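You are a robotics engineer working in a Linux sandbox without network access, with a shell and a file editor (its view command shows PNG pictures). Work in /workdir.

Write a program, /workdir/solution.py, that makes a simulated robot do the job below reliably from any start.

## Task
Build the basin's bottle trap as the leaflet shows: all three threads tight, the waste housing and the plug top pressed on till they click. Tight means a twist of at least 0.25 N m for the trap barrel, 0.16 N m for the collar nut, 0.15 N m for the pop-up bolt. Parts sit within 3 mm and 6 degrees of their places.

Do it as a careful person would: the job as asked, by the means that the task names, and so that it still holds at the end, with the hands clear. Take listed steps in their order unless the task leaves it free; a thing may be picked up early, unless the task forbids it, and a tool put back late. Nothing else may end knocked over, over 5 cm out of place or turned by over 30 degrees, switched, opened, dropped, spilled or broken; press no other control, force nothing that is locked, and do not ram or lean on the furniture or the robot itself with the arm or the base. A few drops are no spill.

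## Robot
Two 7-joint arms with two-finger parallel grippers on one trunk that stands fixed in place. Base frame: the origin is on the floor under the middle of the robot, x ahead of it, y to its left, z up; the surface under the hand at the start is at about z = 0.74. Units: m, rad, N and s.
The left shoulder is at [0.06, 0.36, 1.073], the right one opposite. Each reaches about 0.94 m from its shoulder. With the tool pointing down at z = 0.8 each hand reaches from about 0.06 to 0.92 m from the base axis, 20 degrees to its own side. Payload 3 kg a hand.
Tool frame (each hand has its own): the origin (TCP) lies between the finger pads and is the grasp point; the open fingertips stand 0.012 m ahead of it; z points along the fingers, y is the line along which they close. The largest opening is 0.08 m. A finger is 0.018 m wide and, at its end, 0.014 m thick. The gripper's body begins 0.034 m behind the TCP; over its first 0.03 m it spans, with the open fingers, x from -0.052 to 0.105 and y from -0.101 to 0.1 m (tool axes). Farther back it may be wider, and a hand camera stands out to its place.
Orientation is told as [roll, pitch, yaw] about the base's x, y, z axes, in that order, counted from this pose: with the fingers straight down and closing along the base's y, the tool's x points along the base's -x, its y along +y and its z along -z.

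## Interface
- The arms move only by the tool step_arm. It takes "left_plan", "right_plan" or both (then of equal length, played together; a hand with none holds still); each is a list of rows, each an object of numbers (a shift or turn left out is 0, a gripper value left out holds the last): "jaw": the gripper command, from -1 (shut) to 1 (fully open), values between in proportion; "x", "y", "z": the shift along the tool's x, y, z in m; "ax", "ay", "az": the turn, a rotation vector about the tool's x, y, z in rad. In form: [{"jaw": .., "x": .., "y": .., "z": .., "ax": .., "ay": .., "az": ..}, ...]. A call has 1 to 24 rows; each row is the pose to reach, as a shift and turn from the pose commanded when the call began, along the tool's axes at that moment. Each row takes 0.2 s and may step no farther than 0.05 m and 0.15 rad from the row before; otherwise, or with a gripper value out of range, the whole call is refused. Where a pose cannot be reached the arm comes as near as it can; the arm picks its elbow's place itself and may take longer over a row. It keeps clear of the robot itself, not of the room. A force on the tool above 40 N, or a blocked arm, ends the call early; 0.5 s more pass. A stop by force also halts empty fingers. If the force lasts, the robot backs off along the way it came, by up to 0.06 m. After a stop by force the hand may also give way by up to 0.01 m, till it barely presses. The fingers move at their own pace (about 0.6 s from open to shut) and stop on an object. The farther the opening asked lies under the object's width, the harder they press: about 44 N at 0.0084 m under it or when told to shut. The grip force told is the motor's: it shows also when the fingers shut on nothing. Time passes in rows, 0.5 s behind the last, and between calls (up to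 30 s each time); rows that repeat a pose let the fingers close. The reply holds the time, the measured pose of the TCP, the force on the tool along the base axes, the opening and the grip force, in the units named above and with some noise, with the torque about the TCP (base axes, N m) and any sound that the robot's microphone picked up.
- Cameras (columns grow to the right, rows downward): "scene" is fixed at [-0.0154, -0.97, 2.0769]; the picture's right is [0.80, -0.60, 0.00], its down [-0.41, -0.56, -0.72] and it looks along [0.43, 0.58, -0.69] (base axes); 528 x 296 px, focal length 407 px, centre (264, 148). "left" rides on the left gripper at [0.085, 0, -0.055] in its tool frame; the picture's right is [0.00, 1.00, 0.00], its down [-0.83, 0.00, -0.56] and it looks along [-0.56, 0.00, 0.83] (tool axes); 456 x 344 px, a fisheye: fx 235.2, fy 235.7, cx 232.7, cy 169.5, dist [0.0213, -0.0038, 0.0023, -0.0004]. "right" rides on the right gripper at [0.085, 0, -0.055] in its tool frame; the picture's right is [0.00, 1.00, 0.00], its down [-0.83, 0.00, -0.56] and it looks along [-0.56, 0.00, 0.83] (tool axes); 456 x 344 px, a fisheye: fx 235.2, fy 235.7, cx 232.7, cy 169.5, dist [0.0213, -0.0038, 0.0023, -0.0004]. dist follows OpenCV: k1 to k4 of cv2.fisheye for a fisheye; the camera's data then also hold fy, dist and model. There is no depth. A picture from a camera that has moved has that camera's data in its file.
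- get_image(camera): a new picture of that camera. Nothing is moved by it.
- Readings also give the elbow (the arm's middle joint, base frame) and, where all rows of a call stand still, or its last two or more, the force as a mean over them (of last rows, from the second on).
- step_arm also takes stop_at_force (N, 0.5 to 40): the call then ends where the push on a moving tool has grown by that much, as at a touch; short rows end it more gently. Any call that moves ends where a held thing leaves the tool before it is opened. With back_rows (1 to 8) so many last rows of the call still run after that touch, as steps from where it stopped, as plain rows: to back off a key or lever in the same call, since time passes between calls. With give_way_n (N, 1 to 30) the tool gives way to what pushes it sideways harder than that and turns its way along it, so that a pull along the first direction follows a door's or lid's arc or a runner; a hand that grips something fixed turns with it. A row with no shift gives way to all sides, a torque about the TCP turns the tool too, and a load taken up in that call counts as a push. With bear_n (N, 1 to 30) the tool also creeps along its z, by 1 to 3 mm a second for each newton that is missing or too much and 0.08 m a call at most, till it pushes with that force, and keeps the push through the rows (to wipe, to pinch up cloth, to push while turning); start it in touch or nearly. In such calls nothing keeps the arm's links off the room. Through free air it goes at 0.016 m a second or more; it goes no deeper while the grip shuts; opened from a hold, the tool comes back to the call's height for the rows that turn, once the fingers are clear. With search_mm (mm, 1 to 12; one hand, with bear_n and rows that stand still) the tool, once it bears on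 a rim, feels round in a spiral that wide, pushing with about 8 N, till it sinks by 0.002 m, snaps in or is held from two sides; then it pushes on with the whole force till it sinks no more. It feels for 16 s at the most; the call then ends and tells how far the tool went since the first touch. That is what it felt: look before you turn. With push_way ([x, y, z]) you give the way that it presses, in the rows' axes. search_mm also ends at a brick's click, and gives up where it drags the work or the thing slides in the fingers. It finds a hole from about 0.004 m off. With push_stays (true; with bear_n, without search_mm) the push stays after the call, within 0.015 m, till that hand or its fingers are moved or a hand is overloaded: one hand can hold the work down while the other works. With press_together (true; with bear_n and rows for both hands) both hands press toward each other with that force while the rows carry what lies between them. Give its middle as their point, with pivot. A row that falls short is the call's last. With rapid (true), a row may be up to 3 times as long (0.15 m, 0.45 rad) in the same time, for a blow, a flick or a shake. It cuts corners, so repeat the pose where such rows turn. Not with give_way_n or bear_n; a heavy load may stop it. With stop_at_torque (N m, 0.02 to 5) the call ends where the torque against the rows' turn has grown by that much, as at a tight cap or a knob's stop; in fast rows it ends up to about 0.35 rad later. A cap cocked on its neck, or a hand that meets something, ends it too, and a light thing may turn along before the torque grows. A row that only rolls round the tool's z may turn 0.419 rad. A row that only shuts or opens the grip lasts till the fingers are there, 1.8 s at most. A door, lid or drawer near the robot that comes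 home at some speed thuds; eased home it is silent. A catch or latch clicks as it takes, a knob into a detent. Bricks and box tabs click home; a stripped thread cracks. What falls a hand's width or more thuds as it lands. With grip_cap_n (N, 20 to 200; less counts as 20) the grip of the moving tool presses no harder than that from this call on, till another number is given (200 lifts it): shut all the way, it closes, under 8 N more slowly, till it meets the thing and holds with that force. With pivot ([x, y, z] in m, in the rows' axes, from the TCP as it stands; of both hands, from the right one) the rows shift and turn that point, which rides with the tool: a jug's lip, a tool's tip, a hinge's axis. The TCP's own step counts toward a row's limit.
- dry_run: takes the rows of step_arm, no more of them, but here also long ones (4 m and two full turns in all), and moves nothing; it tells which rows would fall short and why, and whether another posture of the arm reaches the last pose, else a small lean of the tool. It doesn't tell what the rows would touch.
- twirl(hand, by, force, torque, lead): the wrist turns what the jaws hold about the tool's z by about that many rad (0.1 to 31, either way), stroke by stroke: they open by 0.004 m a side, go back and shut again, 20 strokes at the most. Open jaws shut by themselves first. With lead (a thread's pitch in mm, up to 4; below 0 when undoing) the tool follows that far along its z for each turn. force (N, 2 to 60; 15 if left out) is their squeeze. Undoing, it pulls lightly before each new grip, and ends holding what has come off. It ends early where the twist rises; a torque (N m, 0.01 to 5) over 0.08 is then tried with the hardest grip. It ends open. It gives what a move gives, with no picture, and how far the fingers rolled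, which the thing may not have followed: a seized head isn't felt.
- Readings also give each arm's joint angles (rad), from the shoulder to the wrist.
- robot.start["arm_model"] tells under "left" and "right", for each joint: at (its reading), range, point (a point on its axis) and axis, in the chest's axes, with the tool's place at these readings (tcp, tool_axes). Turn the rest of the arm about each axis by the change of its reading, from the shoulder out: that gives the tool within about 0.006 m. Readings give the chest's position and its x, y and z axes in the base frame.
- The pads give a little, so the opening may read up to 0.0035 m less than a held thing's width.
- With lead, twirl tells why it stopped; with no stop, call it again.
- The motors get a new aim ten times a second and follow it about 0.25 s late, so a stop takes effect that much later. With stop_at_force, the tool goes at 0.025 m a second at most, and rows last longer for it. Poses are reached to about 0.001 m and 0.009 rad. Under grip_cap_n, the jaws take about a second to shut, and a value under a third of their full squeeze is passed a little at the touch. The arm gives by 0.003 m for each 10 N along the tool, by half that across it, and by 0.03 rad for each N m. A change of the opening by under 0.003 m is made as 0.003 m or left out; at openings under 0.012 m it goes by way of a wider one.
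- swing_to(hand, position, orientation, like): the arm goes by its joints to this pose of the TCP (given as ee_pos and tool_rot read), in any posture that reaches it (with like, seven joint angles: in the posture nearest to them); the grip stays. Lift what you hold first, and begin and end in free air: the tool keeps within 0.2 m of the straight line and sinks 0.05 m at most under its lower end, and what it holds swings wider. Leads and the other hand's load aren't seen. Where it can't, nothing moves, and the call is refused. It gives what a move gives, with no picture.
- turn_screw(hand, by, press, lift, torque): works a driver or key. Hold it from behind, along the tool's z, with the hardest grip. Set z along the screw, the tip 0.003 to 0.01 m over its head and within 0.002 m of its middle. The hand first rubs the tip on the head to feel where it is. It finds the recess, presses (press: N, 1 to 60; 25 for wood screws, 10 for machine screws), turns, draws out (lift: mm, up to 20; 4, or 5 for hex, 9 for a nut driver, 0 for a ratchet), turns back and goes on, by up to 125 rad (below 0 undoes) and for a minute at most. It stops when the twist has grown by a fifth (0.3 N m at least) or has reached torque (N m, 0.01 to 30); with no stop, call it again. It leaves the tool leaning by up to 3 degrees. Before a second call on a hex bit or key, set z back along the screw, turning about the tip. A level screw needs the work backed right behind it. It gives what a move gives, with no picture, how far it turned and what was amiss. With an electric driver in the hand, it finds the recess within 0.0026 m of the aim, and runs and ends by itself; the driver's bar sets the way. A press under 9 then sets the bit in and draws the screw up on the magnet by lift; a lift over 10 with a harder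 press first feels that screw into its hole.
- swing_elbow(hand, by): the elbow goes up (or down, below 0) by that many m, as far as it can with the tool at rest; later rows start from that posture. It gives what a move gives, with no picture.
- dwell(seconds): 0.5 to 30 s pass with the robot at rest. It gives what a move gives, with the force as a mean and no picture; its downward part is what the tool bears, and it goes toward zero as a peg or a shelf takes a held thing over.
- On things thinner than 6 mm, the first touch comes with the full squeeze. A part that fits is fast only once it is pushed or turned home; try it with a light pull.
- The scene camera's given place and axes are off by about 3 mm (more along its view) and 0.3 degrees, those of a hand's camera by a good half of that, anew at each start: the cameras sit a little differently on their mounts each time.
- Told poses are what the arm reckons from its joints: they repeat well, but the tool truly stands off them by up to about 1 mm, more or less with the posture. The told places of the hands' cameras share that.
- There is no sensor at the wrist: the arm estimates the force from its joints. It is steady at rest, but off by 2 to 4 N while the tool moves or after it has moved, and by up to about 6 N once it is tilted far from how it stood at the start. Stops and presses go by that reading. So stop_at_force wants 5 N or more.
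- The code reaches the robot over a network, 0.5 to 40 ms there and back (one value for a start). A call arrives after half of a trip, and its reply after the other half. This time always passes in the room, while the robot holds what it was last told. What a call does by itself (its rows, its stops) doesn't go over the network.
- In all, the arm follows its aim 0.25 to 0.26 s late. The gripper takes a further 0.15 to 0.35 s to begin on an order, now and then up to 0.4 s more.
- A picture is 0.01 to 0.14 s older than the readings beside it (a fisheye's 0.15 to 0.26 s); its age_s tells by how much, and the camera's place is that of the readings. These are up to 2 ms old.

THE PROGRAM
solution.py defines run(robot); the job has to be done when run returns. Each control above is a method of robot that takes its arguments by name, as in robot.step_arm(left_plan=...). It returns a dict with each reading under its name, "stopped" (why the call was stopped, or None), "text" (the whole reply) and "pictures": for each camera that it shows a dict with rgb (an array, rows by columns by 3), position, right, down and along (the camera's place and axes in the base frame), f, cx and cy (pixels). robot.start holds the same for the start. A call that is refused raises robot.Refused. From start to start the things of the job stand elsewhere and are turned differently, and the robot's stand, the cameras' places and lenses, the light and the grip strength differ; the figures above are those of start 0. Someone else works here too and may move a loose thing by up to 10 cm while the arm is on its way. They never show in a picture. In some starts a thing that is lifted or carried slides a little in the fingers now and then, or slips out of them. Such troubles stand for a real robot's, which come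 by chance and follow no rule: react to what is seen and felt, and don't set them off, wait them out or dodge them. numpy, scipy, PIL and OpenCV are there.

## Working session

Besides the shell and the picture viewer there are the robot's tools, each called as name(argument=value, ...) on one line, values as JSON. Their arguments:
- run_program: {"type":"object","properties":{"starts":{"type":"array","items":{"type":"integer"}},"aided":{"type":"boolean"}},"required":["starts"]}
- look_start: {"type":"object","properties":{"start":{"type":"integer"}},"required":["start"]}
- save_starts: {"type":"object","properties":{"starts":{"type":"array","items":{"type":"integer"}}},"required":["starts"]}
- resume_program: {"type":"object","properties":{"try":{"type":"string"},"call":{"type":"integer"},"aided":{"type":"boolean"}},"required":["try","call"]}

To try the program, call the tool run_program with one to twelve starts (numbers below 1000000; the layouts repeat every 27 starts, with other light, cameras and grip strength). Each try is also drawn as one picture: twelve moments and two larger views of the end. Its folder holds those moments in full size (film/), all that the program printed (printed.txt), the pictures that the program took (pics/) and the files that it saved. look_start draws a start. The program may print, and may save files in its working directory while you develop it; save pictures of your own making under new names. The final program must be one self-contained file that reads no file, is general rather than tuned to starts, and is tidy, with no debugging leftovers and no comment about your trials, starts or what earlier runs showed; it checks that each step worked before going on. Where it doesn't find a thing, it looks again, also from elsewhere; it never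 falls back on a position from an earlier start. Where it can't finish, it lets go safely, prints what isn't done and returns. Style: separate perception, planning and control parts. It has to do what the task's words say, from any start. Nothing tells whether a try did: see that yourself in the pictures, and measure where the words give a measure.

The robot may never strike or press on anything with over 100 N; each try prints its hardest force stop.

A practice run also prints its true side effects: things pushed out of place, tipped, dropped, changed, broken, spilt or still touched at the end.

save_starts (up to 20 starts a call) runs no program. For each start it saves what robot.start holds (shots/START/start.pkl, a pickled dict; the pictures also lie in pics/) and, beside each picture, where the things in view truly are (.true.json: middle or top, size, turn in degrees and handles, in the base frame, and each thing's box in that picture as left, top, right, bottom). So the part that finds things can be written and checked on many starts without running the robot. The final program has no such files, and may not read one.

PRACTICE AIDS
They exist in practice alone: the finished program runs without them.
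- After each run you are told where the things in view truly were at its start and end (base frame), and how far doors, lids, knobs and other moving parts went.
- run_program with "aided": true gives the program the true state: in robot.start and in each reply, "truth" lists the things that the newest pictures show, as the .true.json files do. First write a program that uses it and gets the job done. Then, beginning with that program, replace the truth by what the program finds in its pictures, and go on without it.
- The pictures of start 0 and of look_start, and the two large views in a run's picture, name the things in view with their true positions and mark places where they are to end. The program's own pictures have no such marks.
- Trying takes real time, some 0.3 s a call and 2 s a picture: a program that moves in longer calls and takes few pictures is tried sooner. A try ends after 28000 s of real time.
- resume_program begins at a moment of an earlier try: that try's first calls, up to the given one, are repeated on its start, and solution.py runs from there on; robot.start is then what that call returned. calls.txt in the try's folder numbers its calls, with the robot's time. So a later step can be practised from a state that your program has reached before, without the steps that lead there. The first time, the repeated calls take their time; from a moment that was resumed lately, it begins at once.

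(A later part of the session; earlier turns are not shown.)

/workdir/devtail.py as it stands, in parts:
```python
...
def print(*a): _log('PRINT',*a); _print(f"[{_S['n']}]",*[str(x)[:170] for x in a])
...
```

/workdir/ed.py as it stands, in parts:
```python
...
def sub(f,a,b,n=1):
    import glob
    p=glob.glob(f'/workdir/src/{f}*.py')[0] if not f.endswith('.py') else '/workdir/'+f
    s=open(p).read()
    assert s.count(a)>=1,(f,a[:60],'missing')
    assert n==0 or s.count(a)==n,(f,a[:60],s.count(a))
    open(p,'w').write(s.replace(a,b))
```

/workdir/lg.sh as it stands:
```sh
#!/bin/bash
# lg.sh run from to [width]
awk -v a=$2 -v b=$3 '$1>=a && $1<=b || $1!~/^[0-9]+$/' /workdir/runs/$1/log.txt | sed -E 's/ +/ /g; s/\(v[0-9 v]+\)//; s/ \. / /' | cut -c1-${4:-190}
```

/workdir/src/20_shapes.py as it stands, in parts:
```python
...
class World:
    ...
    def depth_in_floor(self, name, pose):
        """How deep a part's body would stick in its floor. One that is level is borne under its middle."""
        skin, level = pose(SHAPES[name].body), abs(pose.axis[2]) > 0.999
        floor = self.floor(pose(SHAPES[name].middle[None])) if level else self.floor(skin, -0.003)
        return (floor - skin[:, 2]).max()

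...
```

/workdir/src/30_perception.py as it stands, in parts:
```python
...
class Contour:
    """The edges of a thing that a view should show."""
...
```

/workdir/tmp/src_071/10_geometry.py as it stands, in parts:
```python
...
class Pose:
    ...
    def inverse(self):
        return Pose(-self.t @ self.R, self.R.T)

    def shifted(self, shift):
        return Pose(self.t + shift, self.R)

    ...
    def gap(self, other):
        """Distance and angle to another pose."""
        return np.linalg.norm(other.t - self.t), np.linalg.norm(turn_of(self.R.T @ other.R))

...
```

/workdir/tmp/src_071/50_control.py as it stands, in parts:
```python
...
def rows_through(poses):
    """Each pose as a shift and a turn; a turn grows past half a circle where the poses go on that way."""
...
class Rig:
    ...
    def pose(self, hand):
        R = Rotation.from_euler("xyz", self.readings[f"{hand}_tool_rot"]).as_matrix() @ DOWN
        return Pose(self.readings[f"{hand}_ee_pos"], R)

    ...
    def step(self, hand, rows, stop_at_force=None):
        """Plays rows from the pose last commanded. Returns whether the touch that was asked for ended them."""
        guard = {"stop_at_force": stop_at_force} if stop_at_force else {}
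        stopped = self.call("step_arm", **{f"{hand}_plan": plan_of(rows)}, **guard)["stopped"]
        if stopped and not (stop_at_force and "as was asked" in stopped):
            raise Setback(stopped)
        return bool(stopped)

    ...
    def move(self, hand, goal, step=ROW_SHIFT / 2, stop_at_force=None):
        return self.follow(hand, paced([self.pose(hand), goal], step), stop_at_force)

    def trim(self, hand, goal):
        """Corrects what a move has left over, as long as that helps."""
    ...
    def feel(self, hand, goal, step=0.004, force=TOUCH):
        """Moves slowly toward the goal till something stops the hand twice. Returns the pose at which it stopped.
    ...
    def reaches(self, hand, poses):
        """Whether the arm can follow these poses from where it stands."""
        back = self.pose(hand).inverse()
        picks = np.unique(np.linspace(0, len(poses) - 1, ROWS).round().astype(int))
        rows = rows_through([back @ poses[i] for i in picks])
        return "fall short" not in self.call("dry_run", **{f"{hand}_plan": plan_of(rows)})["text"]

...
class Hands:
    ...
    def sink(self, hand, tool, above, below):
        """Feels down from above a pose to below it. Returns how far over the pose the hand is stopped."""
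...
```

```bash
cd /workdir; ls; wc -l src/*.py; grep -n "def feel" -A62 src/50_control.py
```

```text
devtail.py
dv.py
e1.py
e10.py
e11.py
e12.py
e13.py
e14.py
e15.py
e16.py
e17.py
e18.py
e19.py
e2.py
e20.py
e21.py
e22.py
e3.py
e4.py
e5.py
e6.py
e7.py
e8.py
e9.py
ed.py
err.py
extra_flip.py
extra_w.py
geo.py
kin.py
lg.sh
lib0.py
lib1.py
mk.py
pics
runs
shots
solution.py
src
start0
tmp
view.py
   257 src/10_geometry.py
   255 src/20_shapes.py
   533 src/30_perception.py
   617 src/40_planning.py
   444 src/50_control.py
   728 src/60_job.py
  2834 total
121:    def feel(self, hand, goal, step=0.004, force=TOUCH):
122-        """Moves slowly toward the goal till something stops the hand twice. Returns the pose at which it stopped.
123-
124-        Where the hand is held back too softly for a touch to be felt, its aim is taken back to that pose.
125-        """
126-        short = np.inf
127-        for _ in range(5):
128-            touched, end = self.move(hand, goal, step, force), self.pose(hand)
129-            before, short = short, end.gap(goal)[0]
130-            if not touched or short > before - 0.001:
131-                break
132-        if not touched and short > 0.0015:
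133-            self.step(hand, rows_through([goal.inverse() @ end]))
134-        return end
135-
136-    def reaches(self, hand, poses):
137-        """Whether the arm can follow these poses from where it stands."""
138-        back = self.pose(hand).inverse()
139-        picks = np.unique(np.linspace(0, len(poses) - 1, ROWS).round().astype(int))
140-        rows = rows_through([back @ poses[i] for i in picks])
141-        return "fall short" not in self.call("dry_run", **{f"{hand}_plan": plan_of(rows)})["text"]
142-
143-    def push(self, hand, depth):
144-        """Lowers the hand's aim, whatever holds the hand back."""
145-        down = -self.pose(hand).R[2]
146-        self.step(hand, [np.r_[down * depth * share, 0, 0, 0] for share in (0.5, 1, 1)])
147-
148-    def swivel(self, hand, angle, sink=0.0):
149-        """Turns the hand's aim clockwise about the vertical through its pads, and lowers it on the way."""
150-        down = -self.pose(hand).R[2]
151-        axis, stride = (Z, ROW_ROLL) if down[2] > 0.9995 else (down, ROW_TURN)
152-        calls = int(abs(angle) / stride / (ROWS - 3)) + 1
153-        count = int(abs(angle) / stride / calls + 0.7) + 1
154-        shares = np.cumsum([0.5] + [1] * (count - 1) + [0.5]) / count / calls
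155-        rows = [np.r_[axis * sink * share + PAD_CENTRE * (Z - turn(axis * angle * share) @ Z), axis * angle * share]
156-                for share in shares]
157-        for _ in range(calls):
158-            self.step(hand, rows)
159-
160-    def set_jaws(self, hand, opening, squeeze=None):
161-        """Returns why the fingers were stopped on their way, if they were."""
162-        plan = [{"jaw": float(np.clip(opening / 0.04 - 1, -1, 1))}]
163-        return self.call("step_arm", **{f"{hand}_plan": plan}, **{"grip_cap_n": squeeze} if squeeze else {})["stopped"]
164-
165-    def grip(self, hand, width, squeeze=FIRM_SQUEEZE):
166-        """Shuts the fingers and checks that they hold something of this width."""
167-        for _ in range(2):
168-            stopped = self.set_jaws(hand, 0.0, squeeze)
169-            if stopped:
170-                raise Setback(stopped)
171-            if self.width(hand) < width + 0.002:
172-                break
173-        if not self.holds(hand, width):
174-            raise Setback(f"the {hand} hand has shut to {self.width(hand):.4f} m, not to {width:.4f} m")
175-
176-    def holds(self, hand, width):
177-        return max(width - 0.0045, 0.0018) < self.width(hand) < width + 0.003
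178-
179-    def swing(self, hand, goal, joints):
180-        angles = Rotation.from_matrix(goal.R @ DOWN).as_euler("xyz")
181-        self.call("swing_to", hand=hand, position=goal.t.tolist(), orientation=angles.tolist(), like=joints.tolist())
182-
183-
--
281:    def feel_in(self, hand, start, tool):
282-        """Takes the open fingers from a start straight to where they are round a part."""
283-        self.rig.trim(hand, start)
284-        if self.rig.feel(hand, tool).gap(tool)[0] > 0.003:
285-            raise Setback("something is in the fingers' way")
286-        self.rig.trim(hand, tool)
287-
288-    def take(self, hand, name, grasp):
289-        """Grips a part from a hover over it and lifts it a little."""
290-        tool = self.world.things[name] @ grasp.tool
291-        self.close_in(hand, tool, grasp, RING_SQUEEZE if name in RINGS else FIRM_SQUEEZE)
292-        self.loads[hand] = Load(name, grasp, self.world.things.pop(name))
293-        self.rig.move(hand, tool.shifted(0.03 * Z), 0.01)
294-
295-    def load_pose(self, hand):
296-        return self.rig.pose(hand) @ self.loads[hand].grasp.tool.inverse()
297-
298-    def hold_as(self, hand, held):
299-        """Notes the pose that a hand's load has in its tool frame."""
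300-        load = self.loads[hand]
301-        self.loads[hand] = load._replace(grasp=load.grasp._replace(tool=held.inverse()))
302-
303-    def let_go(self, hand, opening, back=HOVER, rise=0.0):
304-        """Opens the fingers and draws them back along themselves; from the side, they first rise this much."""
305-        rig = self.rig
306-        rig.set_jaws(hand, opening)
307-        self.loads[hand] = None
308-        if rise and rig.pose(hand).axis[2] > -0.7:
309-            rig.move(hand, rig.pose(hand).shifted(rise * Z), 0.004)
310-        rig.move(hand, rig.pose(hand).backed(back), 0.012)
311-
312-    def lower(self, hand, tool, entry, slack):
313-        """Lowers what a hand holds to where the tool has this pose; entry is how far above that it may meet a rim.
314-
315-        Where it stops more than the slack too high, it is raised and tried a little aside.
316-        If it comes nearly down at best, it is left there for the cameras to judge; so it is soon where the rim
317-        is so low that a part which has slid in the fingers cannot be told from one that stands on it.
318-        """
319-        offsets, nearly_down = (TRIALS[:7], 0.007) if entry < 0.005 else (TRIALS, 0.0045)
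320-        stops = []
321-        for offset in offsets:
322-            stops.append(self.sink(hand, tool.shifted(offset), entry + 0.003, OVERSHOOT))
323-            if stops[-1] < slack:
324-                return
325-        if min(stops) > nearly_down:
326-            raise Setback("the part does not go down to its place")
327-        best = np.argmin(stops + 0.6 * np.linalg.norm(offsets, axis=1))
328-        self.sink(hand, tool.shifted(offsets[best]), entry + 0.003, OVERSHOOT)
329-
330-    def sink(self, hand, tool, above, below):
331-        """Feels down from above a pose to below it. Returns how far over the pose the hand is stopped."""
332-        rig, start = self.rig, tool.shifted(above * Z)
333-        if rig.pose(hand).t[2] < start.t[2] - 0.001:
334-            rig.move(hand, rig.pose(hand).at_height(start.t[2]), 0.01)
335-        if rig.feel(hand, start).gap(start)[0] > 0.003:
336-            raise Setback("something is in the part's way")
337-        rig.trim(hand, start)
338-        return rig.feel(hand, tool.shifted(-below * Z), 0.003).t[2] - tool.t[2]
339-
340-    def hook_over(self, hand, tool, ring):
341-        """Lowers a ring that is held by its wall over a rim, its far side first and deepest.
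342-
343-        Returns whether the arm reaches that.
```

```bash
cd /workdir; grep -n "def either_way" -A40 src/30_perception.py; grep -n "def hook_over" -A60 src/50_control.py
```

```text
310:def either_way(name, pose, views, world):
311-    """The fit of a pose or that of its reverse, whichever explains more of the pictures' edges.
312-
313-    The reverse lies end for end; the barrel's has the outlet on the other side.
314-    """
315-    def merit(found):
316-        return found[0] * sum(Contour(view, name, found[1]).weights.sum() for view in views) ** 0.3
317-
318-    if name == "barrel":
319-        reverse = Pose(pose.t, nearest_rest(name, pose.turned(np.pi * pose.axis, pose.t)))
320-    else:
321-        reverse = end_for_end(name, pose)
322-    return max((refit(name, way, views, world) for way in (pose, reverse)), key=merit)
323-
324-
325-def fit_held(name, guess, views):
326-    """Fits a held part near the guess. The first view is the holding hand's; poses are in that tool's frame."""
327-    views, across = [view.seen_from(views[0].tool) for view in views], 0.001 if name in RINGS else 0.0004
328-    score, pose = settle(name, guess, views, (), (0.0007, across, 0.0007, 10 * across, 0.03, 0.008), known=True)
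329-    return score, guess.toward(pose, 0.5)
330-
331-
332-def fit_slid(name, guess, views):
333-    """Fits a held part that may have slid and swung between the pads; views and poses are as in fit_held.
334-
335-    A ring that is held by its wall may have tipped any way.
336-    """
337-    views = [view.seen_from(views[0].tool) for view in views]
338-    if name in RINGS:
339-        swung = [guess.turned(swing, 0.01 * Z) for swing in lattice([0.1 * X, 0.1 * Y], (7, 6))]
340-        shifts, spread = lattice(0.001 * np.eye(3), (2, 1, 3)), (0.001, 0.001, 0.001, 0.04, 0.04, 0.008)
341-    else:
342-        swung = [guess.turned(angle * Y, PAD_CENTRE * Z) for angle in np.arange(-0.7, 0.71, 0.05)]
343-        shifts = lattice([0.001 * X, 0.001 * Z], (16, 11)) + 0.008 * Z
344-        shifts, spread = shifts[np.linalg.norm(shifts, axis=1) < 0.019], (0.002, 0.0004, 0.002, 0.004, 0.05, 0.008)
345-    return settle(name, likeliest(name, swung, shifts, views)[1], views, (), spread, known=True)
346-
347-
348-def hanging_poses(name, level, tilt):
349-    """The poses of a ring that has tipped from a level pose by this tilt, its low side against its taker."""
350-    slide = SHAPES[name].radius * (1 - np.cos(tilt))
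340:    def hook_over(self, hand, tool, ring):
341-        """Lowers a ring that is held by its wall over a rim, its far side first and deepest.
342-
343-        Returns whether the arm reaches that.
344-        """
345-        rig, inward = self.rig, unit((ring.t - tool.t) * (1, 1, 0))
346-        steep, slight = (tool.turned(dip * np.cross(Z, inward), tool.at_height(ring.t[2]).t) for dip in (0.17, 0.08))
347-        beyond = steep.shifted(0.0018 * inward + 0.0065 * Z)
348-        if not rig.reaches(hand, [beyond.shifted(0.01 * Z), beyond]):
349-            return False
350-        self.sink(hand, beyond, 0.01, 0.0)
351-        for goal in (steep.shifted(0.0055 * Z), slight.shifted(0.002 * Z), tool.shifted(0.001 * Z),
352-                     tool.shifted(-OVERSHOOT * Z)):
353-            rig.feel(hand, goal, 0.002)
354-        return True
355-
356-    def pass_over(self, giver, part, grasp):
357-        """Holds a load out in this pose, takes it with the other hand and draws the first one back."""
358-        rig, taker, (name, given, _) = self.rig, other(giver), self.loads[giver]
359-        self.travel(giver, part @ given.tool)
360-        rig.trim(giver, part @ given.tool)
361-        tool = part @ grasp.tool
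362-        self.travel(taker, tool.backed(SIDE_HOVER), grasp.opening, alone=False)
363-        try:
364-            self.close_in(taker, tool, grasp)
365-        except Setback:
366-            self.let_go(taker, grasp.opening, SIDE_HOVER)
367-            raise
368-        self.loads[taker] = Load(name, grasp, Pose())
369-        self.let_go(giver, release_opening(given), SIDE_HOVER)
370-
371-    def press(self, hand, tool, force, till_click=False):
372-        """Presses with the fingertips on what lies at the tool's pose. Returns whether it clicked."""
373-        rig, clicks, pushed = self.rig, self.rig.clicks, 0.0
374-        rig.move(hand, tool.shifted(0.008 * Z), 0.01)
375-        rig.trim(hand, tool.shifted(0.008 * Z))
376-        unloaded = rig.force(hand)[2]
377-        rig.feel(hand, tool.shifted(-0.012 * Z), 0.003)
378-        try:
379-            while rig.force(hand)[2] - unloaded < force and pushed < 0.04 and not (till_click and rig.clicks > clicks):
380-                rig.push(hand, 0.0025)
381-                pushed += 0.0025
382-        finally:
383-            rig.push(hand, -pushed - 0.002)
384-            rig.move(hand, tool.shifted(HOVER * Z), 0.012)
385-        return rig.clicks > clicks
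386-
387-    def stroke_start(self, name, sweep):
388-        return self.world.stood_up(name) @ sweep.first
389-
390-    def come_round(self, name, sweep):
391-        """Brings the open fingers from a hover down round a part, ready for a stroke."""
392-        tool = self.stroke_start(name, sweep)
393-        with self.trying(sweep.hand, tool):
394-            self.feel_in(sweep.hand, tool.shifted(HOVER * Z), tool)
395-
396-    def rise_from(self, name, hand):
397-        """Opens the fingers round a part on the trap and lifts them off."""
398-        self.rig.set_jaws(hand, HOLDS[name][0] + 0.012)
399-        self.rig.move(hand, self.rig.pose(hand).shifted(HOVER * Z), 0.012)
400-
```

```bash
cd /workdir; sed -n 1,120p src/50_control.py; ./lg.sh 071_start470 1 2000 200 | grep -n -i "hook_over" | head
```

```text
# ======================================================================
# Control
# ======================================================================

ROWS, ROW_SHIFT, ROW_TURN, ROW_ROLL = 24, 0.04, 0.13, 0.4
TWIST_STEP, TWIST_MARGIN, GIVE = 0.14, 1.3, 0.03
TOUCH, FIRM_SQUEEZE, RING_SQUEEZE = 7.0, 200, 20
PARKED = {"left": Pose([0.52, 0.45, 1.0], DOWN), "right": Pose([0.52, -0.45, 1.0], DOWN)}


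class Setback(Exception):
    """A move or a check went wrong; the step starts anew from what is then seen."""


def rows_through(poses):
    """Each pose as a shift and a turn; a turn grows past half a circle where the poses go on that way."""
    rows, last = [], np.zeros(3)
    for pose in poses:
        vector = turn_of(pose.R)
        last = min(vector, vector - 2 * np.pi * unit(vector), key=lambda choice: np.linalg.norm(choice - last))
        rows.append(np.r_[pose.t, last])
    return np.array(rows)


def plan_of(rows):
    return [dict(zip(("x", "y", "z", "ax", "ay", "az"), map(float, row))) for row in rows]


def paced(path, step):
    """Poses one row apart along a path, gathering speed at its start and losing it toward its end."""
    gaps = np.array([a.gap(b) for a, b in pairwise(path)])
    marks = np.r_[0, np.cumsum((gaps / (step, ROW_TURN)).max(axis=1) + 1e-9)]
    speeds = np.zeros(0)
    while speeds.sum() < marks[-1]:
        k = np.arange(len(speeds) + 1)
        speeds = np.minimum(np.minimum(0.4 * (k + 1), 0.15 * (k[::-1] + 1) ** 1.4 + 0.0015 / step), 1)
    places = np.interp(np.cumsum(speeds) / speeds.sum() * marks[-1], marks, np.arange(len(path)))
    firsts = np.minimum(places.astype(int), len(path) - 2)
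    return [path[i].toward(path[i + 1], place - i) for i, place in zip(firsts, places)]


class Rig:
    """The robot's controls and readings, in terms of poses."""

    def __init__(self, robot):
        self.robot, self.readings, self.clicks = robot, dict(robot.start), 0
        self.mounts = {hand: Pose() for hand in HANDS}

    def call(self, control, **arguments):
        try:
            reply = getattr(self.robot, control)(**arguments)
        except self.robot.Refused as refusal:
            raise Setback(f"{control} was refused: {refusal}") from refusal
        self.readings.update(reply)
        self.clicks += "heard" in reply["text"] and any(word in reply["text"] for word in ("snap", "click"))
        return reply

    def pose(self, hand):
        R = Rotation.from_euler("xyz", self.readings[f"{hand}_tool_rot"]).as_matrix() @ DOWN
        return Pose(self.readings[f"{hand}_ee_pos"], R)

    def width(self, hand):
        return self.readings[f"{hand}_width"]

    def force(self, hand):
        return np.array(self.readings[f"{hand}_contact_force"])

    def strains(self, hand, axis):
        """Three measures of the twist with which a hand turns a thing clockwise against the other hand.

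        They are the torque on the one, the moment on the other about the thing's axis, and how far that one gives.
        """
        side = other(hand)
        torques = {each: self.readings[f"{each}_wrist_torque"][2] for each in HANDS}
        moment = torques[side] + np.cross(self.pose(side).t - axis, self.force(side))[2]
        return np.array([torques[hand], -moment, -azimuth(self.pose(side).axis) / GIVE])

    def look(self, hand):
        time.sleep(0.3)
        picture = self.call("get_image", camera=hand)["pictures"][hand]
        return View(picture, hand, self.pose(hand), self.width(hand), self.mounts)

    def step(self, hand, rows, stop_at_force=None):
        """Plays rows from the pose last commanded. Returns whether the touch that was asked for ended them."""
        guard = {"stop_at_force": stop_at_force} if stop_at_force else {}
        stopped = self.call("step_arm", **{f"{hand}_plan": plan_of(rows)}, **guard)["stopped"]
        if stopped and not (stop_at_force and "as was asked" in stopped):
            raise Setback(stopped)
        return bool(stopped)

    def follow(self, hand, poses, stop_at_force=None):
        """Takes the tool through poses one row apart. Returns whether a touch ended the way."""
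        while poses:
            back = self.pose(hand).inverse()
            rows = rows_through([back @ pose for pose in poses[:ROWS]])
            leaps = np.linalg.norm(np.diff(rows[:, 3:], axis=0), axis=1) > 0.148
            count = leaps.argmax() + 1 if leaps.any() else len(rows)
            if self.step(hand, rows[:count], stop_at_force):
                return True
            distance, angle = self.pose(hand).gap(poses[count - 1])
            if distance > 0.007 or angle > 0.05:
                raise Setback(f"the {hand} arm fell short of its aim")
            poses = poses[count:]
        return False

    def move(self, hand, goal, step=ROW_SHIFT / 2, stop_at_force=None):
        return self.follow(hand, paced([self.pose(hand), goal], step), stop_at_force)

    def trim(self, hand, goal):
        """Corrects what a move has left over, as long as that helps."""
        before = np.inf
        for _ in range(3):
            error = max(np.array(self.pose(hand).gap(goal)) / (0.0005, 0.007))
            if error < 1 or error > 0.8 * before:
                return
            self.move(hand, goal)
            before = error

334: 399 564 hook_over left <732.4 -16.1 920.1 t179.6 x30> <741.1 -31.1 904.0 t0.0 x45>
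```

```bash
cd /workdir; ./lg.sh 071_start470 325 365 220; sed -n 380,425p runs/071_start470/calls.txt | cut -c1-260
```

```text
 325 460 feel right <741.4 -30.1 863.3 t179.6 x-55> 0.003 -> <741.7 -30.1 868.9 t179.6 x-55> at<741.7 -30.1 868.9 t179.6 x-55> F[-0.6, 0.4, 1.3] 
 325 460 sink right <741.4 -30.1 867.3 t179.6 x-55> 0.025 0.004 -> 0.001554 
 327 463 PRINT The barrel is tight with a twist of 0.50 N m
 328 463 look_at [0.7396, -0.0319, 0.873] 0.16 2 
 328 463 travel right <736.4 -35.1 950.6 t180.0 x-135> 0.08
 328 463 _leave left
 330 468 swing left <520.0 450.0 1000.0 t180.0 x180> [-0.0672, -0.1425, -0.1257, 2.4299, -0.0236, 0.8533, -0.1756]
 335 474 fit_on_trap barrel  -> (0.6127 <741.4 -29.9 793.5 t0.3 x49>) mid[0.7528, -0.0166, 0.8295] TRUTH [0.751, -0.017, 0.831] t0 y51.0 cpu4
 335 474 ===== tube real1605 cpu288
 335 474 inspect tube
 335 474 look_at [0.7649, 0.401, 0.7566] 0.16
 335 474 travel left <760.4 401.0 834.2 t180.0 x180> 0.08
 335 474 _leave right
 341 486 travel left <764.9 396.5 834.2 t180.0 x-90> 0.08
 344 490 refit tube <763.4 352.0 757.2 t90.7 x88>  -> (0.6173 <764.0 351.4 755.9 t90.0 x63>) mid[0.7649, 0.4004, 0.7559] TRUTH [0.765, 0.402, 0.756] t90 y179.0 
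 344 490 to_trap tube -> Carry(1.6 left G<2.7 -0.0 87.2 t115.0 x180>w0.032) 
 344 490 travel left <766.0 459.7 854.0 t155.0 x89> 0.044 (tube)
 349 499 refit tube <764.0 351.4 756.0 t90.0 x89>  -> (0.6807 <764.3 352.7 756.0 t90.0 x-92>) mid[0.7655, 0.4017, 0.756] TRUTH [0.765, 0.402, 0.756] t90 y179.0 
 349 499 travel left <766.0 459.7 804.0 t155.0 x89> 0.044 (tube)
 352 501 refit tube <764.3 352.7 756.0 t90.0 x-92>  -> (0.7197 <764.6 352.5 755.9 t90.0 x-96>) mid[0.7658, 0.4014, 0.7559] TRUTH [0.765, 0.402, 0.756] t90 y179.0 
 352 501 take left tube G<2.7 -0.0 87.2 t115.0 x180>w0.032
 356 507 feel left <766.8 439.7 758.6 t155.0 x89> -> <766.8 439.8 758.2 t154.7 x89> at<766.8 439.8 758.2 t154.7 x89> F[-0.1, -0.2, 1.1] 
 358 509 grip left 0.032 200 -> None w0.0307 f42.7 
 360 511 fit_held tube <-77.9 -0.0 39.3 t115.0 x180>  -> (0.7223 <-77.8 0.0 40.0 t115.1 x-180>) d[0.0001, 0.0, 0.0006] a0.003 mid[0.7657, 0.4011, 0.7848] TRUTH [0.765, 0.401, 0.784] t89 y175.0 
 360 511 hold_as left <-77.8 0.0 40.0 t115.1 x-180>
 360 511 put_on left tube [24]
 360 511 travel left <738.0 -29.4 975.0 t115.1 x-1>
 364 518 travel left <738.8 -31.7 975.0 t115.1 x45>
380 542.8 s step_arm
381 542.9 s dry_run
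382 545.2 s step_arm
383 545.5 s get_image
384 545.7 s dry_run
385 547.0 s step_arm
386 547.3 s get_image
387 548.9 s step_arm
388 549.6 s step_arm
389 552.3 s step_arm
390 553.1 s step_arm
391 555.0 s step_arm
392 556.8 s step_arm
393 557.1 s get_image
394 557.9 s dry_run
395 561.4 s step_arm
396 561.7 s get_image
397 561.8 s dry_run
398 564.1 s step_arm
399 564.4 s get_image
400 565.2 s dry_run
401 566.8 s step_arm
402 567.5 s step_arm
403 568.4 s step_arm
404 569.5 s step_arm
405 570.2 s step_arm
406 572.0 s step_arm
407 573.1 s step_arm
408 574.2 s step_arm
409 575.7 s step_arm
410 575.7 s dry_run
411 577.2 s step_arm
412 577.5 s get_image
413 577.6 s dry_run
414 580.7 s step_arm
415 581.0 s get_image
416 581.1 s dry_run
417 583.9 s step_arm
418 584.2 s get_image
419 587.2 s dry_run
420 590.9 s step_arm
421 593.0 s swing_to
422 595.9 s step_arm
423 596.0 s dry_run
424 599.7 s step_arm
425 600.0 s get_image
```

```bash
cd /workdir; ./lg.sh 071_start470 396 425 230 | grep -v 'travel\|_leave\|look_at\|swing\|strains'; echo; ./lg.sh 071_start484 380 440 230 | grep -A12 hook_over | head -30
```

```text
 399 564 fit_held washer <0.1 17.3 16.0 t179.9 x-15>  -> (0.6338 <-0.1 17.3 16.1 t179.6 x-15>) d[-0.0002, -0.0, 0.0001] a0.008 mid[0.7405, -0.0307, 0.9338] TRUTH [0.74, -0.03, 0.934] t0 y133.0 
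 399 564 hold_as left <-0.1 17.3 16.1 t179.6 x-15>
 399 564 fit_slid washer <0.1 17.3 16.0 t179.9 x-15>  -> (0.6812 <-2.0 17.8 17.5 t177.6 x-15>) d[-0.0021, 0.0004, 0.0015] a0.043 mid[0.7392, -0.032, 0.9324] TRUTH [0.74, -0.03, 0.934] t0 y133.0 
 399 564 aim_at tube  ((washer <741.1 -31.5 930.2 t0.2 x-1>) (washer <740.5 -30.8 930.4 t0.3 x45>)) -> True <740.8 -31.0 809.7 t0.2 x0>TRUTH [0.741, -0.03, 0.859] t0 y55.0 
 399 564 hook_over left <732.4 -16.1 920.1 t179.6 x30> <741.1 -31.1 904.0 t0.0 x45>
 402 568 feel left <734.7 -20.0 936.3 t170.3 x30> -> <732.5 -18.9 936.2 t170.3 x30> at<732.5 -18.5 936.0 t170.3 x30> F[-0.5, 0.3, 0.0] 
 405 570 feel left <734.7 -20.0 926.3 t170.3 x30> 0.003 -> <733.4 -19.1 932.3 t170.4 x30> at<732.3 -17.7 938.5 t170.4 x30> F[-0.3, 0.8, -1.1] 
 405 570 sink left <734.7 -20.0 926.3 t170.3 x30> 0.01 0 -> 0.005968 
 406 572 STOPPED stopped in row 8 (left hand): the held thing left the tool; the commanded pose is now the measured one
 406 572 PRINT While fitting the washer: stopped in row 8 (left hand): the held thing left the tool; the commanded pose is now the measured one
 406 572 recover
 406 572 let_go left 0.0242 0.04
 408 574 PRINT While fitting the washer: the left arm fell short of its aim
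 408 574 recover
 408 574 relocate washer None
 418 584 fit_on_trap washer  -> (0.6205 <740.8 -31.0 901.4 t15.6 x-4>) mid[0.7404, -0.0319, 0.9047] TRUTH [0.741, -0.031, 0.905] t16 y138.0 cpu2
 418 584 ===== washer real1744 cpu298
 418 584 press_on washer 14 ()
 425 600 aim_at washer  -> True <741.2 -30.5 901.3 t15.7 x-4>TRUTH [0.741, -0.031, 0.905] t16 y138.0 
 425 600 press left <740.5 -32.2 919.9 t180.0 x150> 14 False

 430 643 hook_over left <724.1 -30.7 920.0 t179.9 x90> <740.9 -31.3 904.5 t0.0 x-90>
 433 646 feel left <728.5 -30.9 936.3 t170.3 x90> -> <726.2 -30.2 935.8 t170.6 x90> at<725.6 -31.1 935.6 t170.7 x90> F[-0.3, -1.2, -0.3] 
 436 649 PRINT While fitting the washer: the left arm fell short of its aim
 436 649 recover
 437 650 set_down left
 437 650 travel left <722.1 239.0 793.4 t179.9 x90>
```

```bash
cd /workdir; grep -n "def put_on" -A48 src/60_job.py; ls runs/071_start470/ | head -40; cat tmp/mkx.sh; cat mk.py
```

```text
518:    def put_on(self, hand, name, targets):
519-        """Holds a part over the trap, looks at both from two sides, lowers it and lets go."""
520-        rig, hands, world, step = self.rig, self.hands, self.world, STEPS[name]
521-        target = self.best_target(hand, targets)
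522-        over = target.at_height(world.trap_top() + OVER_TRAP)
523-        grasp = hands.loads[hand].grasp
524-        sides = [pose @ grasp.tool for pose in spun(over, (0.8, -0.8, 0.45, -0.45))]
525-        costs = self.planner.costs(world, hand, [[side] for side in sides], grasp.width)
526-        costs += [0.2 * rig.pose(hand).gap(side)[1] + (k > 1) for k, side in enumerate(sides)]
527-        views = []
528-        for hover in ([sides[costs.argmin()]] if costs.min() < 3 else []) + [over @ grasp.tool]:
529-            hands.travel(hand, hover, near=world.built)
530-            views.append(rig.look(hand))
531-        self.scout.check_slide(views[-1])
532-        grasp = hands.loads[hand].grasp
533-        seen = self.scout.aim_at(step.taker, views, [(name, view.tool @ grasp.tool.inverse()) for view in views])
534-        if not seen and self.done[-1:] == [step.taker] and step.taker not in self.fastened | self.doubted:
535-            self.doubted.add(step.taker)
536-            raise Setback(f"the {step.taker} is not to be seen under the {name}")
537-        height = stop_height(name, grasp.tool.inverse())
538-        target = Pose(world.place_for(name, height).t, target.R)
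539-        longer = self.gauge_bolt(hand, target) if name == "bolt" else 0.0
540-        tool = (target @ grasp.tool).shifted(longer * Z)
541-        if not (name == "washer" and hands.hook_over(hand, tool, target)):
542-            hands.lower(hand, tool, max(step.entry - height, 0.002), step.slack)
543-        world.things[name] = target
544-        hands.let_go(hand, release_opening(grasp), rise=0.003)
545-        self.check_on_trap(name, [rig.look(hand)])
546-
547-    def gauge_bolt(self, hand, target):
548-        """Sets the held bolt's tip on the flange's rim. Returns how much lower than was thought it hangs."""
549-        rig, grasp = self.rig, self.hands.loads[hand].grasp
550-        over, rim = rig.pose(hand), BOARD_Z + STEPS["flange"].seat + SHAPES["flange"].height
551-        tool = target.at_height(rim) @ grasp.tool
552-        longer = self.hands.sink(hand, tool.shifted(0.0225 * tool.R[:, 1] * (1, 1, 0)), 0.008, 0.007)
553-        rig.move(hand, rig.pose(hand).at_height(over.t[2]), 0.01)
554-        rig.move(hand, tool.at_height(over.t[2]), 0.01)
555-        return longer if abs(longer) < 0.006 else 0.0
556-
557-    def check_on_trap(self, name, views=()):
558-        if not self.scout.sees_on_trap(name, views):
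559-            raise Setback(f"the {name} does not sit right on the trap")
560-        self.handled = None
561-
562-    # Pressing
563-
564-    def press_on(self, name, force, tried):
565-        """Presses on a part with the fingertips, across the ways that were tried."""
566-        rig, hands, world = self.rig, self.hands, self.world
calls.txt
film
film.png
log.txt
pics
printed.txt
saved.pkl
solution.py
state1000.pkl
state1039.pkl
state115.pkl
state258.pkl
state335.pkl
state379.pkl
state418.pkl
state453.pkl
state49.pkl
state534.pkl
state625.pkl
state679.pkl
state703.pkl
state740.pkl
state773.pkl
state807.pkl
state82.pkl
#!/bin/bash
# mkx.sh NAME STOP_AT [more.py]: the part NAME is at the trap; ends before step STOP_AT, or after 4 setbacks
cat > tmp/x_gen.py <<F
def EXTRA(job):
    job.hands.at_work.update(left=True,right=True); w=job.world
    if '$1'!='-':
        w.things['$1']=w.place_for('$1',STEPS['$1'].rest); job.handled='$1'; job.scout.close_views.pop('$1',None); job.recover()
_inst=Job.install; _cnt=[0]
def _i2(self,name):
    _cnt[0]+=1
    if name=='$2' or _cnt[0]>7: raise KeyError('end')
    _inst(self,name)
Job.install=_i2
_rec=Job.recover; _rc=[0]
def _r2(self):
    _rc[0]+=1
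    if _rc[0]>5: raise KeyError('end')
    _rec(self)
Job.recover=_r2
F
[ -n "$3" ] && cat $3 >> tmp/x_gen.py
true
import sys,glob
src=''.join(open(f).read() for f in sorted(glob.glob('/workdir/src/*.py')))
if sys.argv[1]=='dev':
    res=sys.argv[2] if len(sys.argv)>2 and sys.argv[2]!='-' else None
    src+=f'\nRESUME={res!r}\n'+open('/workdir/devtail.py').read()
    if len(sys.argv)>3: src+='\n'+open(sys.argv[3]).read()
open('/workdir/solution.py','w').write(src); compile(src,'s','exec')
```

```bash
cd /workdir; sed -n 225,324p src/30_perception.py; grep -n "either_way" src/*.py; ./lg.sh 071_start468 1 2000 220 | grep -n "plug" | head -30
```

```text
        points = pose(points[np.linspace(0, len(points) - 1, 48 if others else 24).astype(int)])
        for thing, place in ((name, pose), *others):
            points = points[~SHAPES[thing].hides(place.local(points), place.local(eye))]
        index, seen = view.spots(points + shifts[:, None])
        matching += (seen & view.colour_map(shape.colour).take(index)).sum(axis=1)
        in_view += seen.sum(axis=1)
    return matching / in_view


def edge_score(name, pose, views, shifts=STILL, turns=STILL, others=(), spacing=3.0):
    """How well the pictures' edges bear out the pose, for each small turn (rows) and each shift (columns)."""
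    middle, turns = pose(SHAPES[name].middle), Rotation.from_rotvec(turns).as_matrix()
    found, sought, whole = 0, 0, 1e-9
    for view in views:
        contour = Contour(view, name, pose, others, spacing, clipped=False)
        turned = np.einsum("kij,nj->kni", turns, contour.points - middle) + middle
        index, seen = view.spots(turned[:, None] + shifts[:, None])
        found += (seen * view.edge_maps(contour.tinted).take(index + contour.layers)) @ contour.weights
        sought, whole = sought + seen @ contour.weights, max(whole, contour.weights.sum())
    return found / (sought + 0.15 * whole)


def colour_factor(share):
    return np.clip(share / 0.4 - 0.4, 0, 1)


def lattice(steps, counts):
    """Vectors that are sums of whole multiples of the steps, up to the counts either way."""
    multiples = np.stack(np.meshgrid(*[np.arange(-n, n + 1) for n in counts]), axis=-1)
    return multiples.reshape(-1, len(counts)) @ np.array(steps)


def sharpen(name, pose, views, others, shift, twist):
    """Tries poses round a guess, twice and finer the second time; shift and twist are the first steps."""
    for scale, spacing in ((1.0, 7.0), (0.4, 5.0)):
        turns = lattice(pose.R.T * twist * scale, (2, 2, 0) if SHAPES[name].round else (2, 1, 1))
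        shifts = lattice(np.eye(3) * shift * scale, (3, 3, 2) if scale == 1 else (2, 2, 2))
        score = edge_score(name, pose, views, shifts, turns, others, spacing)
        score *= 1 - 0.01 * np.linalg.norm(turns, axis=1)[:, None] / twist
        k, m = np.unravel_index(score.argmax(), score.shape)
        pose = pose.turned(turns[k], pose(SHAPES[name].middle)).shifted(shifts[m])
    return pose


def likeliest(name, poses, shifts, views, others=()):
    """Of all these poses with all these shifts, the one that the edges bear out best: unshifted and shifted."""
    scores = np.array([edge_score(name, pose, views, shifts, others=others)[0] for pose in poses])
    k, m = np.unravel_index(scores.argmax(), scores.shape)
    return poses[k], poses[k].shifted(shifts[m])


def settle(name, guess, views, others, spread=FREE, known=False):
    """Fits one thing from a guess. Returns how well the pictures bear the result out, and the pose.

    The colour counts less for a thing that is known to be there, since the hand may shade it.
    """
    poses, met = fit({name: guess}, views, {name: spread}, others, (3, 2.5, 2, 1.5, 1.5))
    pose = poses[name]
    edges = max(edge_score(name, pose, views, others=others)[0, 0], 0)
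    colour = max(colour_factor(colour_share(name, pose, views)[0]), 0.7 * known)
    if SHAPES[name].round:
        pose = Pose(pose.t, axes_from(pose.axis, guess.R[:, 0]))
    return float(np.sqrt(met[name] * edges * colour)), pose


def refit(name, guess, views, world):
    """Fits a loose part near where it was last seen, and sets it on its floor if the pictures allow that."""
    shape, others = SHAPES[name], world.others(name)
    starts = (guess, sharpen(name, guess, views, others, 0.002, 0.06))
    score, pose = max((settle(name, start, views, others, known=True) for start in starts), key=itemgetter(0))
    middle, level = pose(shape.middle), nearest_rest(name, pose)
    sight = sum(unit(middle - view.camera.t) for view in views)
    choices = [(level, FLAT)] * int(pose.gap(Pose(R=level))[1] < 0.2) + [(pose.R, GROUNDED)]
    for R, spread in choices:
        rest = Pose(middle - R @ shape.middle, R)
        lift = world.depth_in_floor(name, rest)
        if -0.006 < lift < 0.012:
            found = settle(name, rest.shifted(lift * sight / min(sight[2], -0.5)), views, others, spread, known=True)
            skin = found[1](shape.skin)
            if (found[0] > np.interp(lift, (0.001, 0.0025, 0.007), (0.9, 0.75, 0.6)) * score
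                    and (world.floor(skin, -0.004) - skin[:, 2]).max() < 0.0035):
                return found
    return score, pose


def either_way(name, pose, views, world):
    """The fit of a pose or that of its reverse, whichever explains more of the pictures' edges.

    The reverse lies end for end; the barrel's has the outlet on the other side.
    """
    def merit(found):
        return found[0] * sum(Contour(view, name, found[1]).weights.sum() for view in views) ** 0.3

    if name == "barrel":
        reverse = Pose(pose.t, nearest_rest(name, pose.turned(np.pi * pose.axis, pose.t)))
    else:
        reverse = end_for_end(name, pose)
    return max((refit(name, way, views, world) for way in (pose, reverse)), key=merit)


src/30_perception.py:310:def either_way(name, pose, views, world):
src/30_perception.py:503:                    score, pose = either_way(name, pose, near, world)
src/60_job.py:181:            pose = either_way(name, pose, views, world)[1]
32: 49 56 search plug  [0.5128, -0.5014] [0.9678, 0.4386] -> (0.6368 <746.9 -386.5 748.1 t5.9 x0>) mid[0.7474, -0.3874, 0.7585] TRUTH [0.748, -0.388, 0.758] t0 y163.0 
696: 919 1422 ===== plug real2648 cpu184
697: 919 1422 inspect plug
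701: 925 1432 refit plug <746.9 -386.5 749.3 t5.9 x119>  -> (0.6151 <748.9 -387.9 747.9 t0.0 x119>) mid[0.7489, -0.3879, 0.7584] TRUTH [0.748, -0.388, 0.758] t0 y162.0 
702: 925 1432 refit plug <748.9 -387.9 747.9 t0.0 x119>  -> (0.6182 <748.9 -387.9 747.9 t0.0 x119>) mid[0.7489, -0.3879, 0.7584] TRUTH [0.748, -0.388, 0.758] t0 y162.0 
703: 925 1432 refit plug <748.9 -387.9 768.9 t180.0 x119>  -> (0.4986 <748.9 -387.4 776.0 t179.0 x119>) mid[0.749, -0.3873, 0.7655] TRUTH [0.748, -0.388, 0.758] t0 y162.0 
704: 925 1432 turn_over plug
705: 925 1432 inspect plug
707: 925 1432 travel right <748.6 -388.3 878.5 t179.0 x-91> 0.0416 (plug)
708: 929 1436 refit plug <748.9 -387.4 776.0 t179.0 x119>  -> (0.5298 <749.5 -387.9 777.0 t178.9 x119>) mid[0.7494, -0.3877, 0.7665] TRUTH [0.748, -0.388, 0.758] t0 y162.0 
709: 929 1436 refit plug <748.9 -387.4 776.0 t179.0 x119>  -> (0.5132 <749.0 -387.5 776.0 t179.0 x119>) mid[0.7491, -0.3873, 0.7655] TRUTH [0.748, -0.388, 0.758] t0 y162.0 
710: 929 1436 travel right <748.6 -388.3 828.5 t179.0 x-91> 0.0416 (plug)
711: 932 1438 refit plug <749.5 -387.9 777.0 t178.9 x119>  -> (0.5088 <749.2 -387.8 777.3 t179.3 x119>) mid[0.7493, -0.3879, 0.7668] TRUTH [0.748, -0.388, 0.758] t0 y162.0 
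712: 932 1438 refit plug <749.5 -387.9 777.0 t178.9 x119>  -> (0.4998 <749.1 -387.4 776.2 t179.4 x119>) mid[0.7492, -0.3873, 0.7657] TRUTH [0.748, -0.388, 0.758] t0 y162.0 
713: 932 1438 take right plug G<0.0 -0.0 -2.5 t0.0 x-150>w0.0296
715: 938 1447 PRINT While fitting the plug: the right hand has shut to 0.0000 m, not to 0.0296 m
718: 940 1449 relocate plug <749.2 -387.8 777.3 t179.3 x119>
719: 940 1449 find plug <749.2 -387.8 777.3 t179.3 x119>
723: 947 1456 search plug  [0.6193, -0.5179] [0.8793, -0.2579] -> (0.6337 <760.0 -387.0 747.0 t2.0 x0>) mid[0.7603, -0.3872, 0.7575] TRUTH [0.759, -0.388, 0.758] t0 y163.0 
724: 947 1456 ===== plug real2690 cpu188
725: 947 1456 inspect plug
729: 953 1463 refit plug <760.0 -387.0 748.4 t2.0 x147>  -> (0.6708 <760.2 -387.2 746.6 t0.5 x147>) mid[0.7602, -0.3873, 0.7571] TRUTH [0.759, -0.388, 0.758] t0 y163.0 
730: 953 1463 refit plug <760.2 -387.2 746.6 t0.5 x147>  -> (0.6723 <760.2 -387.2 746.6 t0.5 x147>) mid[0.7602, -0.3873, 0.7571] TRUTH [0.759, -0.388, 0.758] t0 y163.0 
731: 953 1463 refit plug <760.1 -387.4 767.6 t179.5 x147>  -> (0.4507 <759.9 -387.5 776.0 t179.2 x147>) mid[0.76, -0.3874, 0.7655] TRUTH [0.759, -0.388, 0.758] t0 y163.0 
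732: 953 1463 to_trap plug -> Carry(0.0 right G<0.0 0.0 16.5 t180.0 x150>w0.058) 
733: 953 1463 travel right <760.2 -387.3 864.5 t180.0 x-63> 0.07 (plug)
734: 957 1468 refit plug <760.2 -387.3 748.0 t0.0 x147>  -> (0.6711 <760.5 -387.1 748.0 t0.0 x147>) mid[0.7605, -0.3871, 0.7585] TRUTH [0.759, -0.388, 0.758] t0 y163.0 
735: 957 1468 travel right <760.2 -387.3 814.5 t180.0 x-63> 0.07 (plug)
736: 960 1470 refit plug <760.5 -387.1 748.0 t0.0 x147>  -> (0.6413 <760.5 -387.8 747.9 t0.0 x147>) mid[0.7605, -0.3878, 0.7584] TRUTH [0.759, -0.388, 0.758] t0 y163.0 
737: 960 1470 take right plug G<0.0 0.0 16.5 t180.0 x150>w0.058
```

```bash
cd /workdir; grep -n "def depth_in_floor" -B2 -A8 src/20_shapes.py src/30_perception.py src/40_planning.py | head -30; python - <<'E'
import sys; sys.path.insert(0,'/workdir')
from ed import sub
sub('50','''            self.step(hand, rows_through([goal.inverse() @ end]))
        return end
''','''            self.step(hand, rows_through([goal.inverse() @ end]))
            if self.pose(hand).gap(end)[0] > 0.002:
                self.move(hand, end, step, force)
        return end
''')
sub('50','''        if not rig.reaches(hand, [beyond.shifted(0.01 * Z), beyond]):
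            return False
        self.sink(hand, beyond, 0.01, 0.0)
''','''        above = beyond.shifted(0.01 * Z)
        if not rig.reaches(hand, [above, beyond]):
            return False
        rig.feel(hand, above)
        rig.trim(hand, above)
        if rig.pose(hand).gap(above)[0] > 0.0018:
            return False
        rig.feel(hand, beyond, 0.003)
''')
sub('30','''    The reverse lies end for end; the barrel's has the outlet on the other side.
    """
    def merit(found):
        return found[0] * sum(Contour(view, name, found[1]).weights.sum() for view in views) ** 0.3
''','''    The reverse lies end for end; the barrel's has the outlet on the other side. A fit in mid-air counts less.
    """
    def merit(found):
        score = found[0] * (0.8 if world.depth_in_floor(name, found[1]) < -0.005 else 1)
        return score * sum(Contour(view, name, found[1]).weights.sum() for view in views) ** 0.3
''')
E
awk 'length>120' src/*.py; python tmp/unused.py
# how far off was the hand after the first feel of hook_over in earlier runs?
python - <<'E'
import glob,re,numpy as np
out=[]
for f in sorted(glob.glob('/workdir/runs/0[5-7]*_start*/printed.txt')):
    L=open(f).read().split('\n')
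    for i,l in enumerate(L):
        if ' hook_over ' in l:
            fe=[m for m in L[i+1:i+5] if ' feel ' in m][:2]
            r=[]
            for m in fe:
                v=re.findall(r'<(-?[\d.]+) (-?[\d.]+) (-?[\d.]+) t',m)
                if len(v)>=2: r.append(round(float(np.linalg.norm(np.array(v[0],float)-np.array(v[1],float))),1))
            out.append((f.split('/')[3],r))
a=[o for o in out if o[1]]
print(len(a)); print([o for o in a if o[1][0]>1.2 or len(o[1])>1 and o[1][1]>1.5])
E
```

```text
src/20_shapes.py-170-        return np.where(before_leaflet, 0.72 * (x < 0.19), x > -BOARD_HALF[0] - 0.06)
src/20_shapes.py-171-
src/20_shapes.py:172:    def depth_in_floor(self, name, pose):
src/20_shapes.py-173-        """How deep a part's body would stick in its floor. One that is level is borne under its middle."""
src/20_shapes.py-174-        skin, level = pose(SHAPES[name].body), abs(pose.axis[2]) > 0.999
src/20_shapes.py-175-        floor = self.floor(pose(SHAPES[name].middle[None])) if level else self.floor(skin, -0.003)
src/20_shapes.py-176-        return (floor - skin[:, 2]).max()
src/20_shapes.py-177-
src/20_shapes.py-178-    def lay(self, name, pose):
src/20_shapes.py-179-        """Notes a loose part's pose: upright if it nearly is, and raised out of its floor if it was seen too low."""
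src/20_shapes.py-180-        if pose.tilt < 0.035:
once: ['__matmul__', '__call__']
attr never read: set()
edges {'stride', 'eye'}
hides {'eye'}
undefined: set()
0
[]
```

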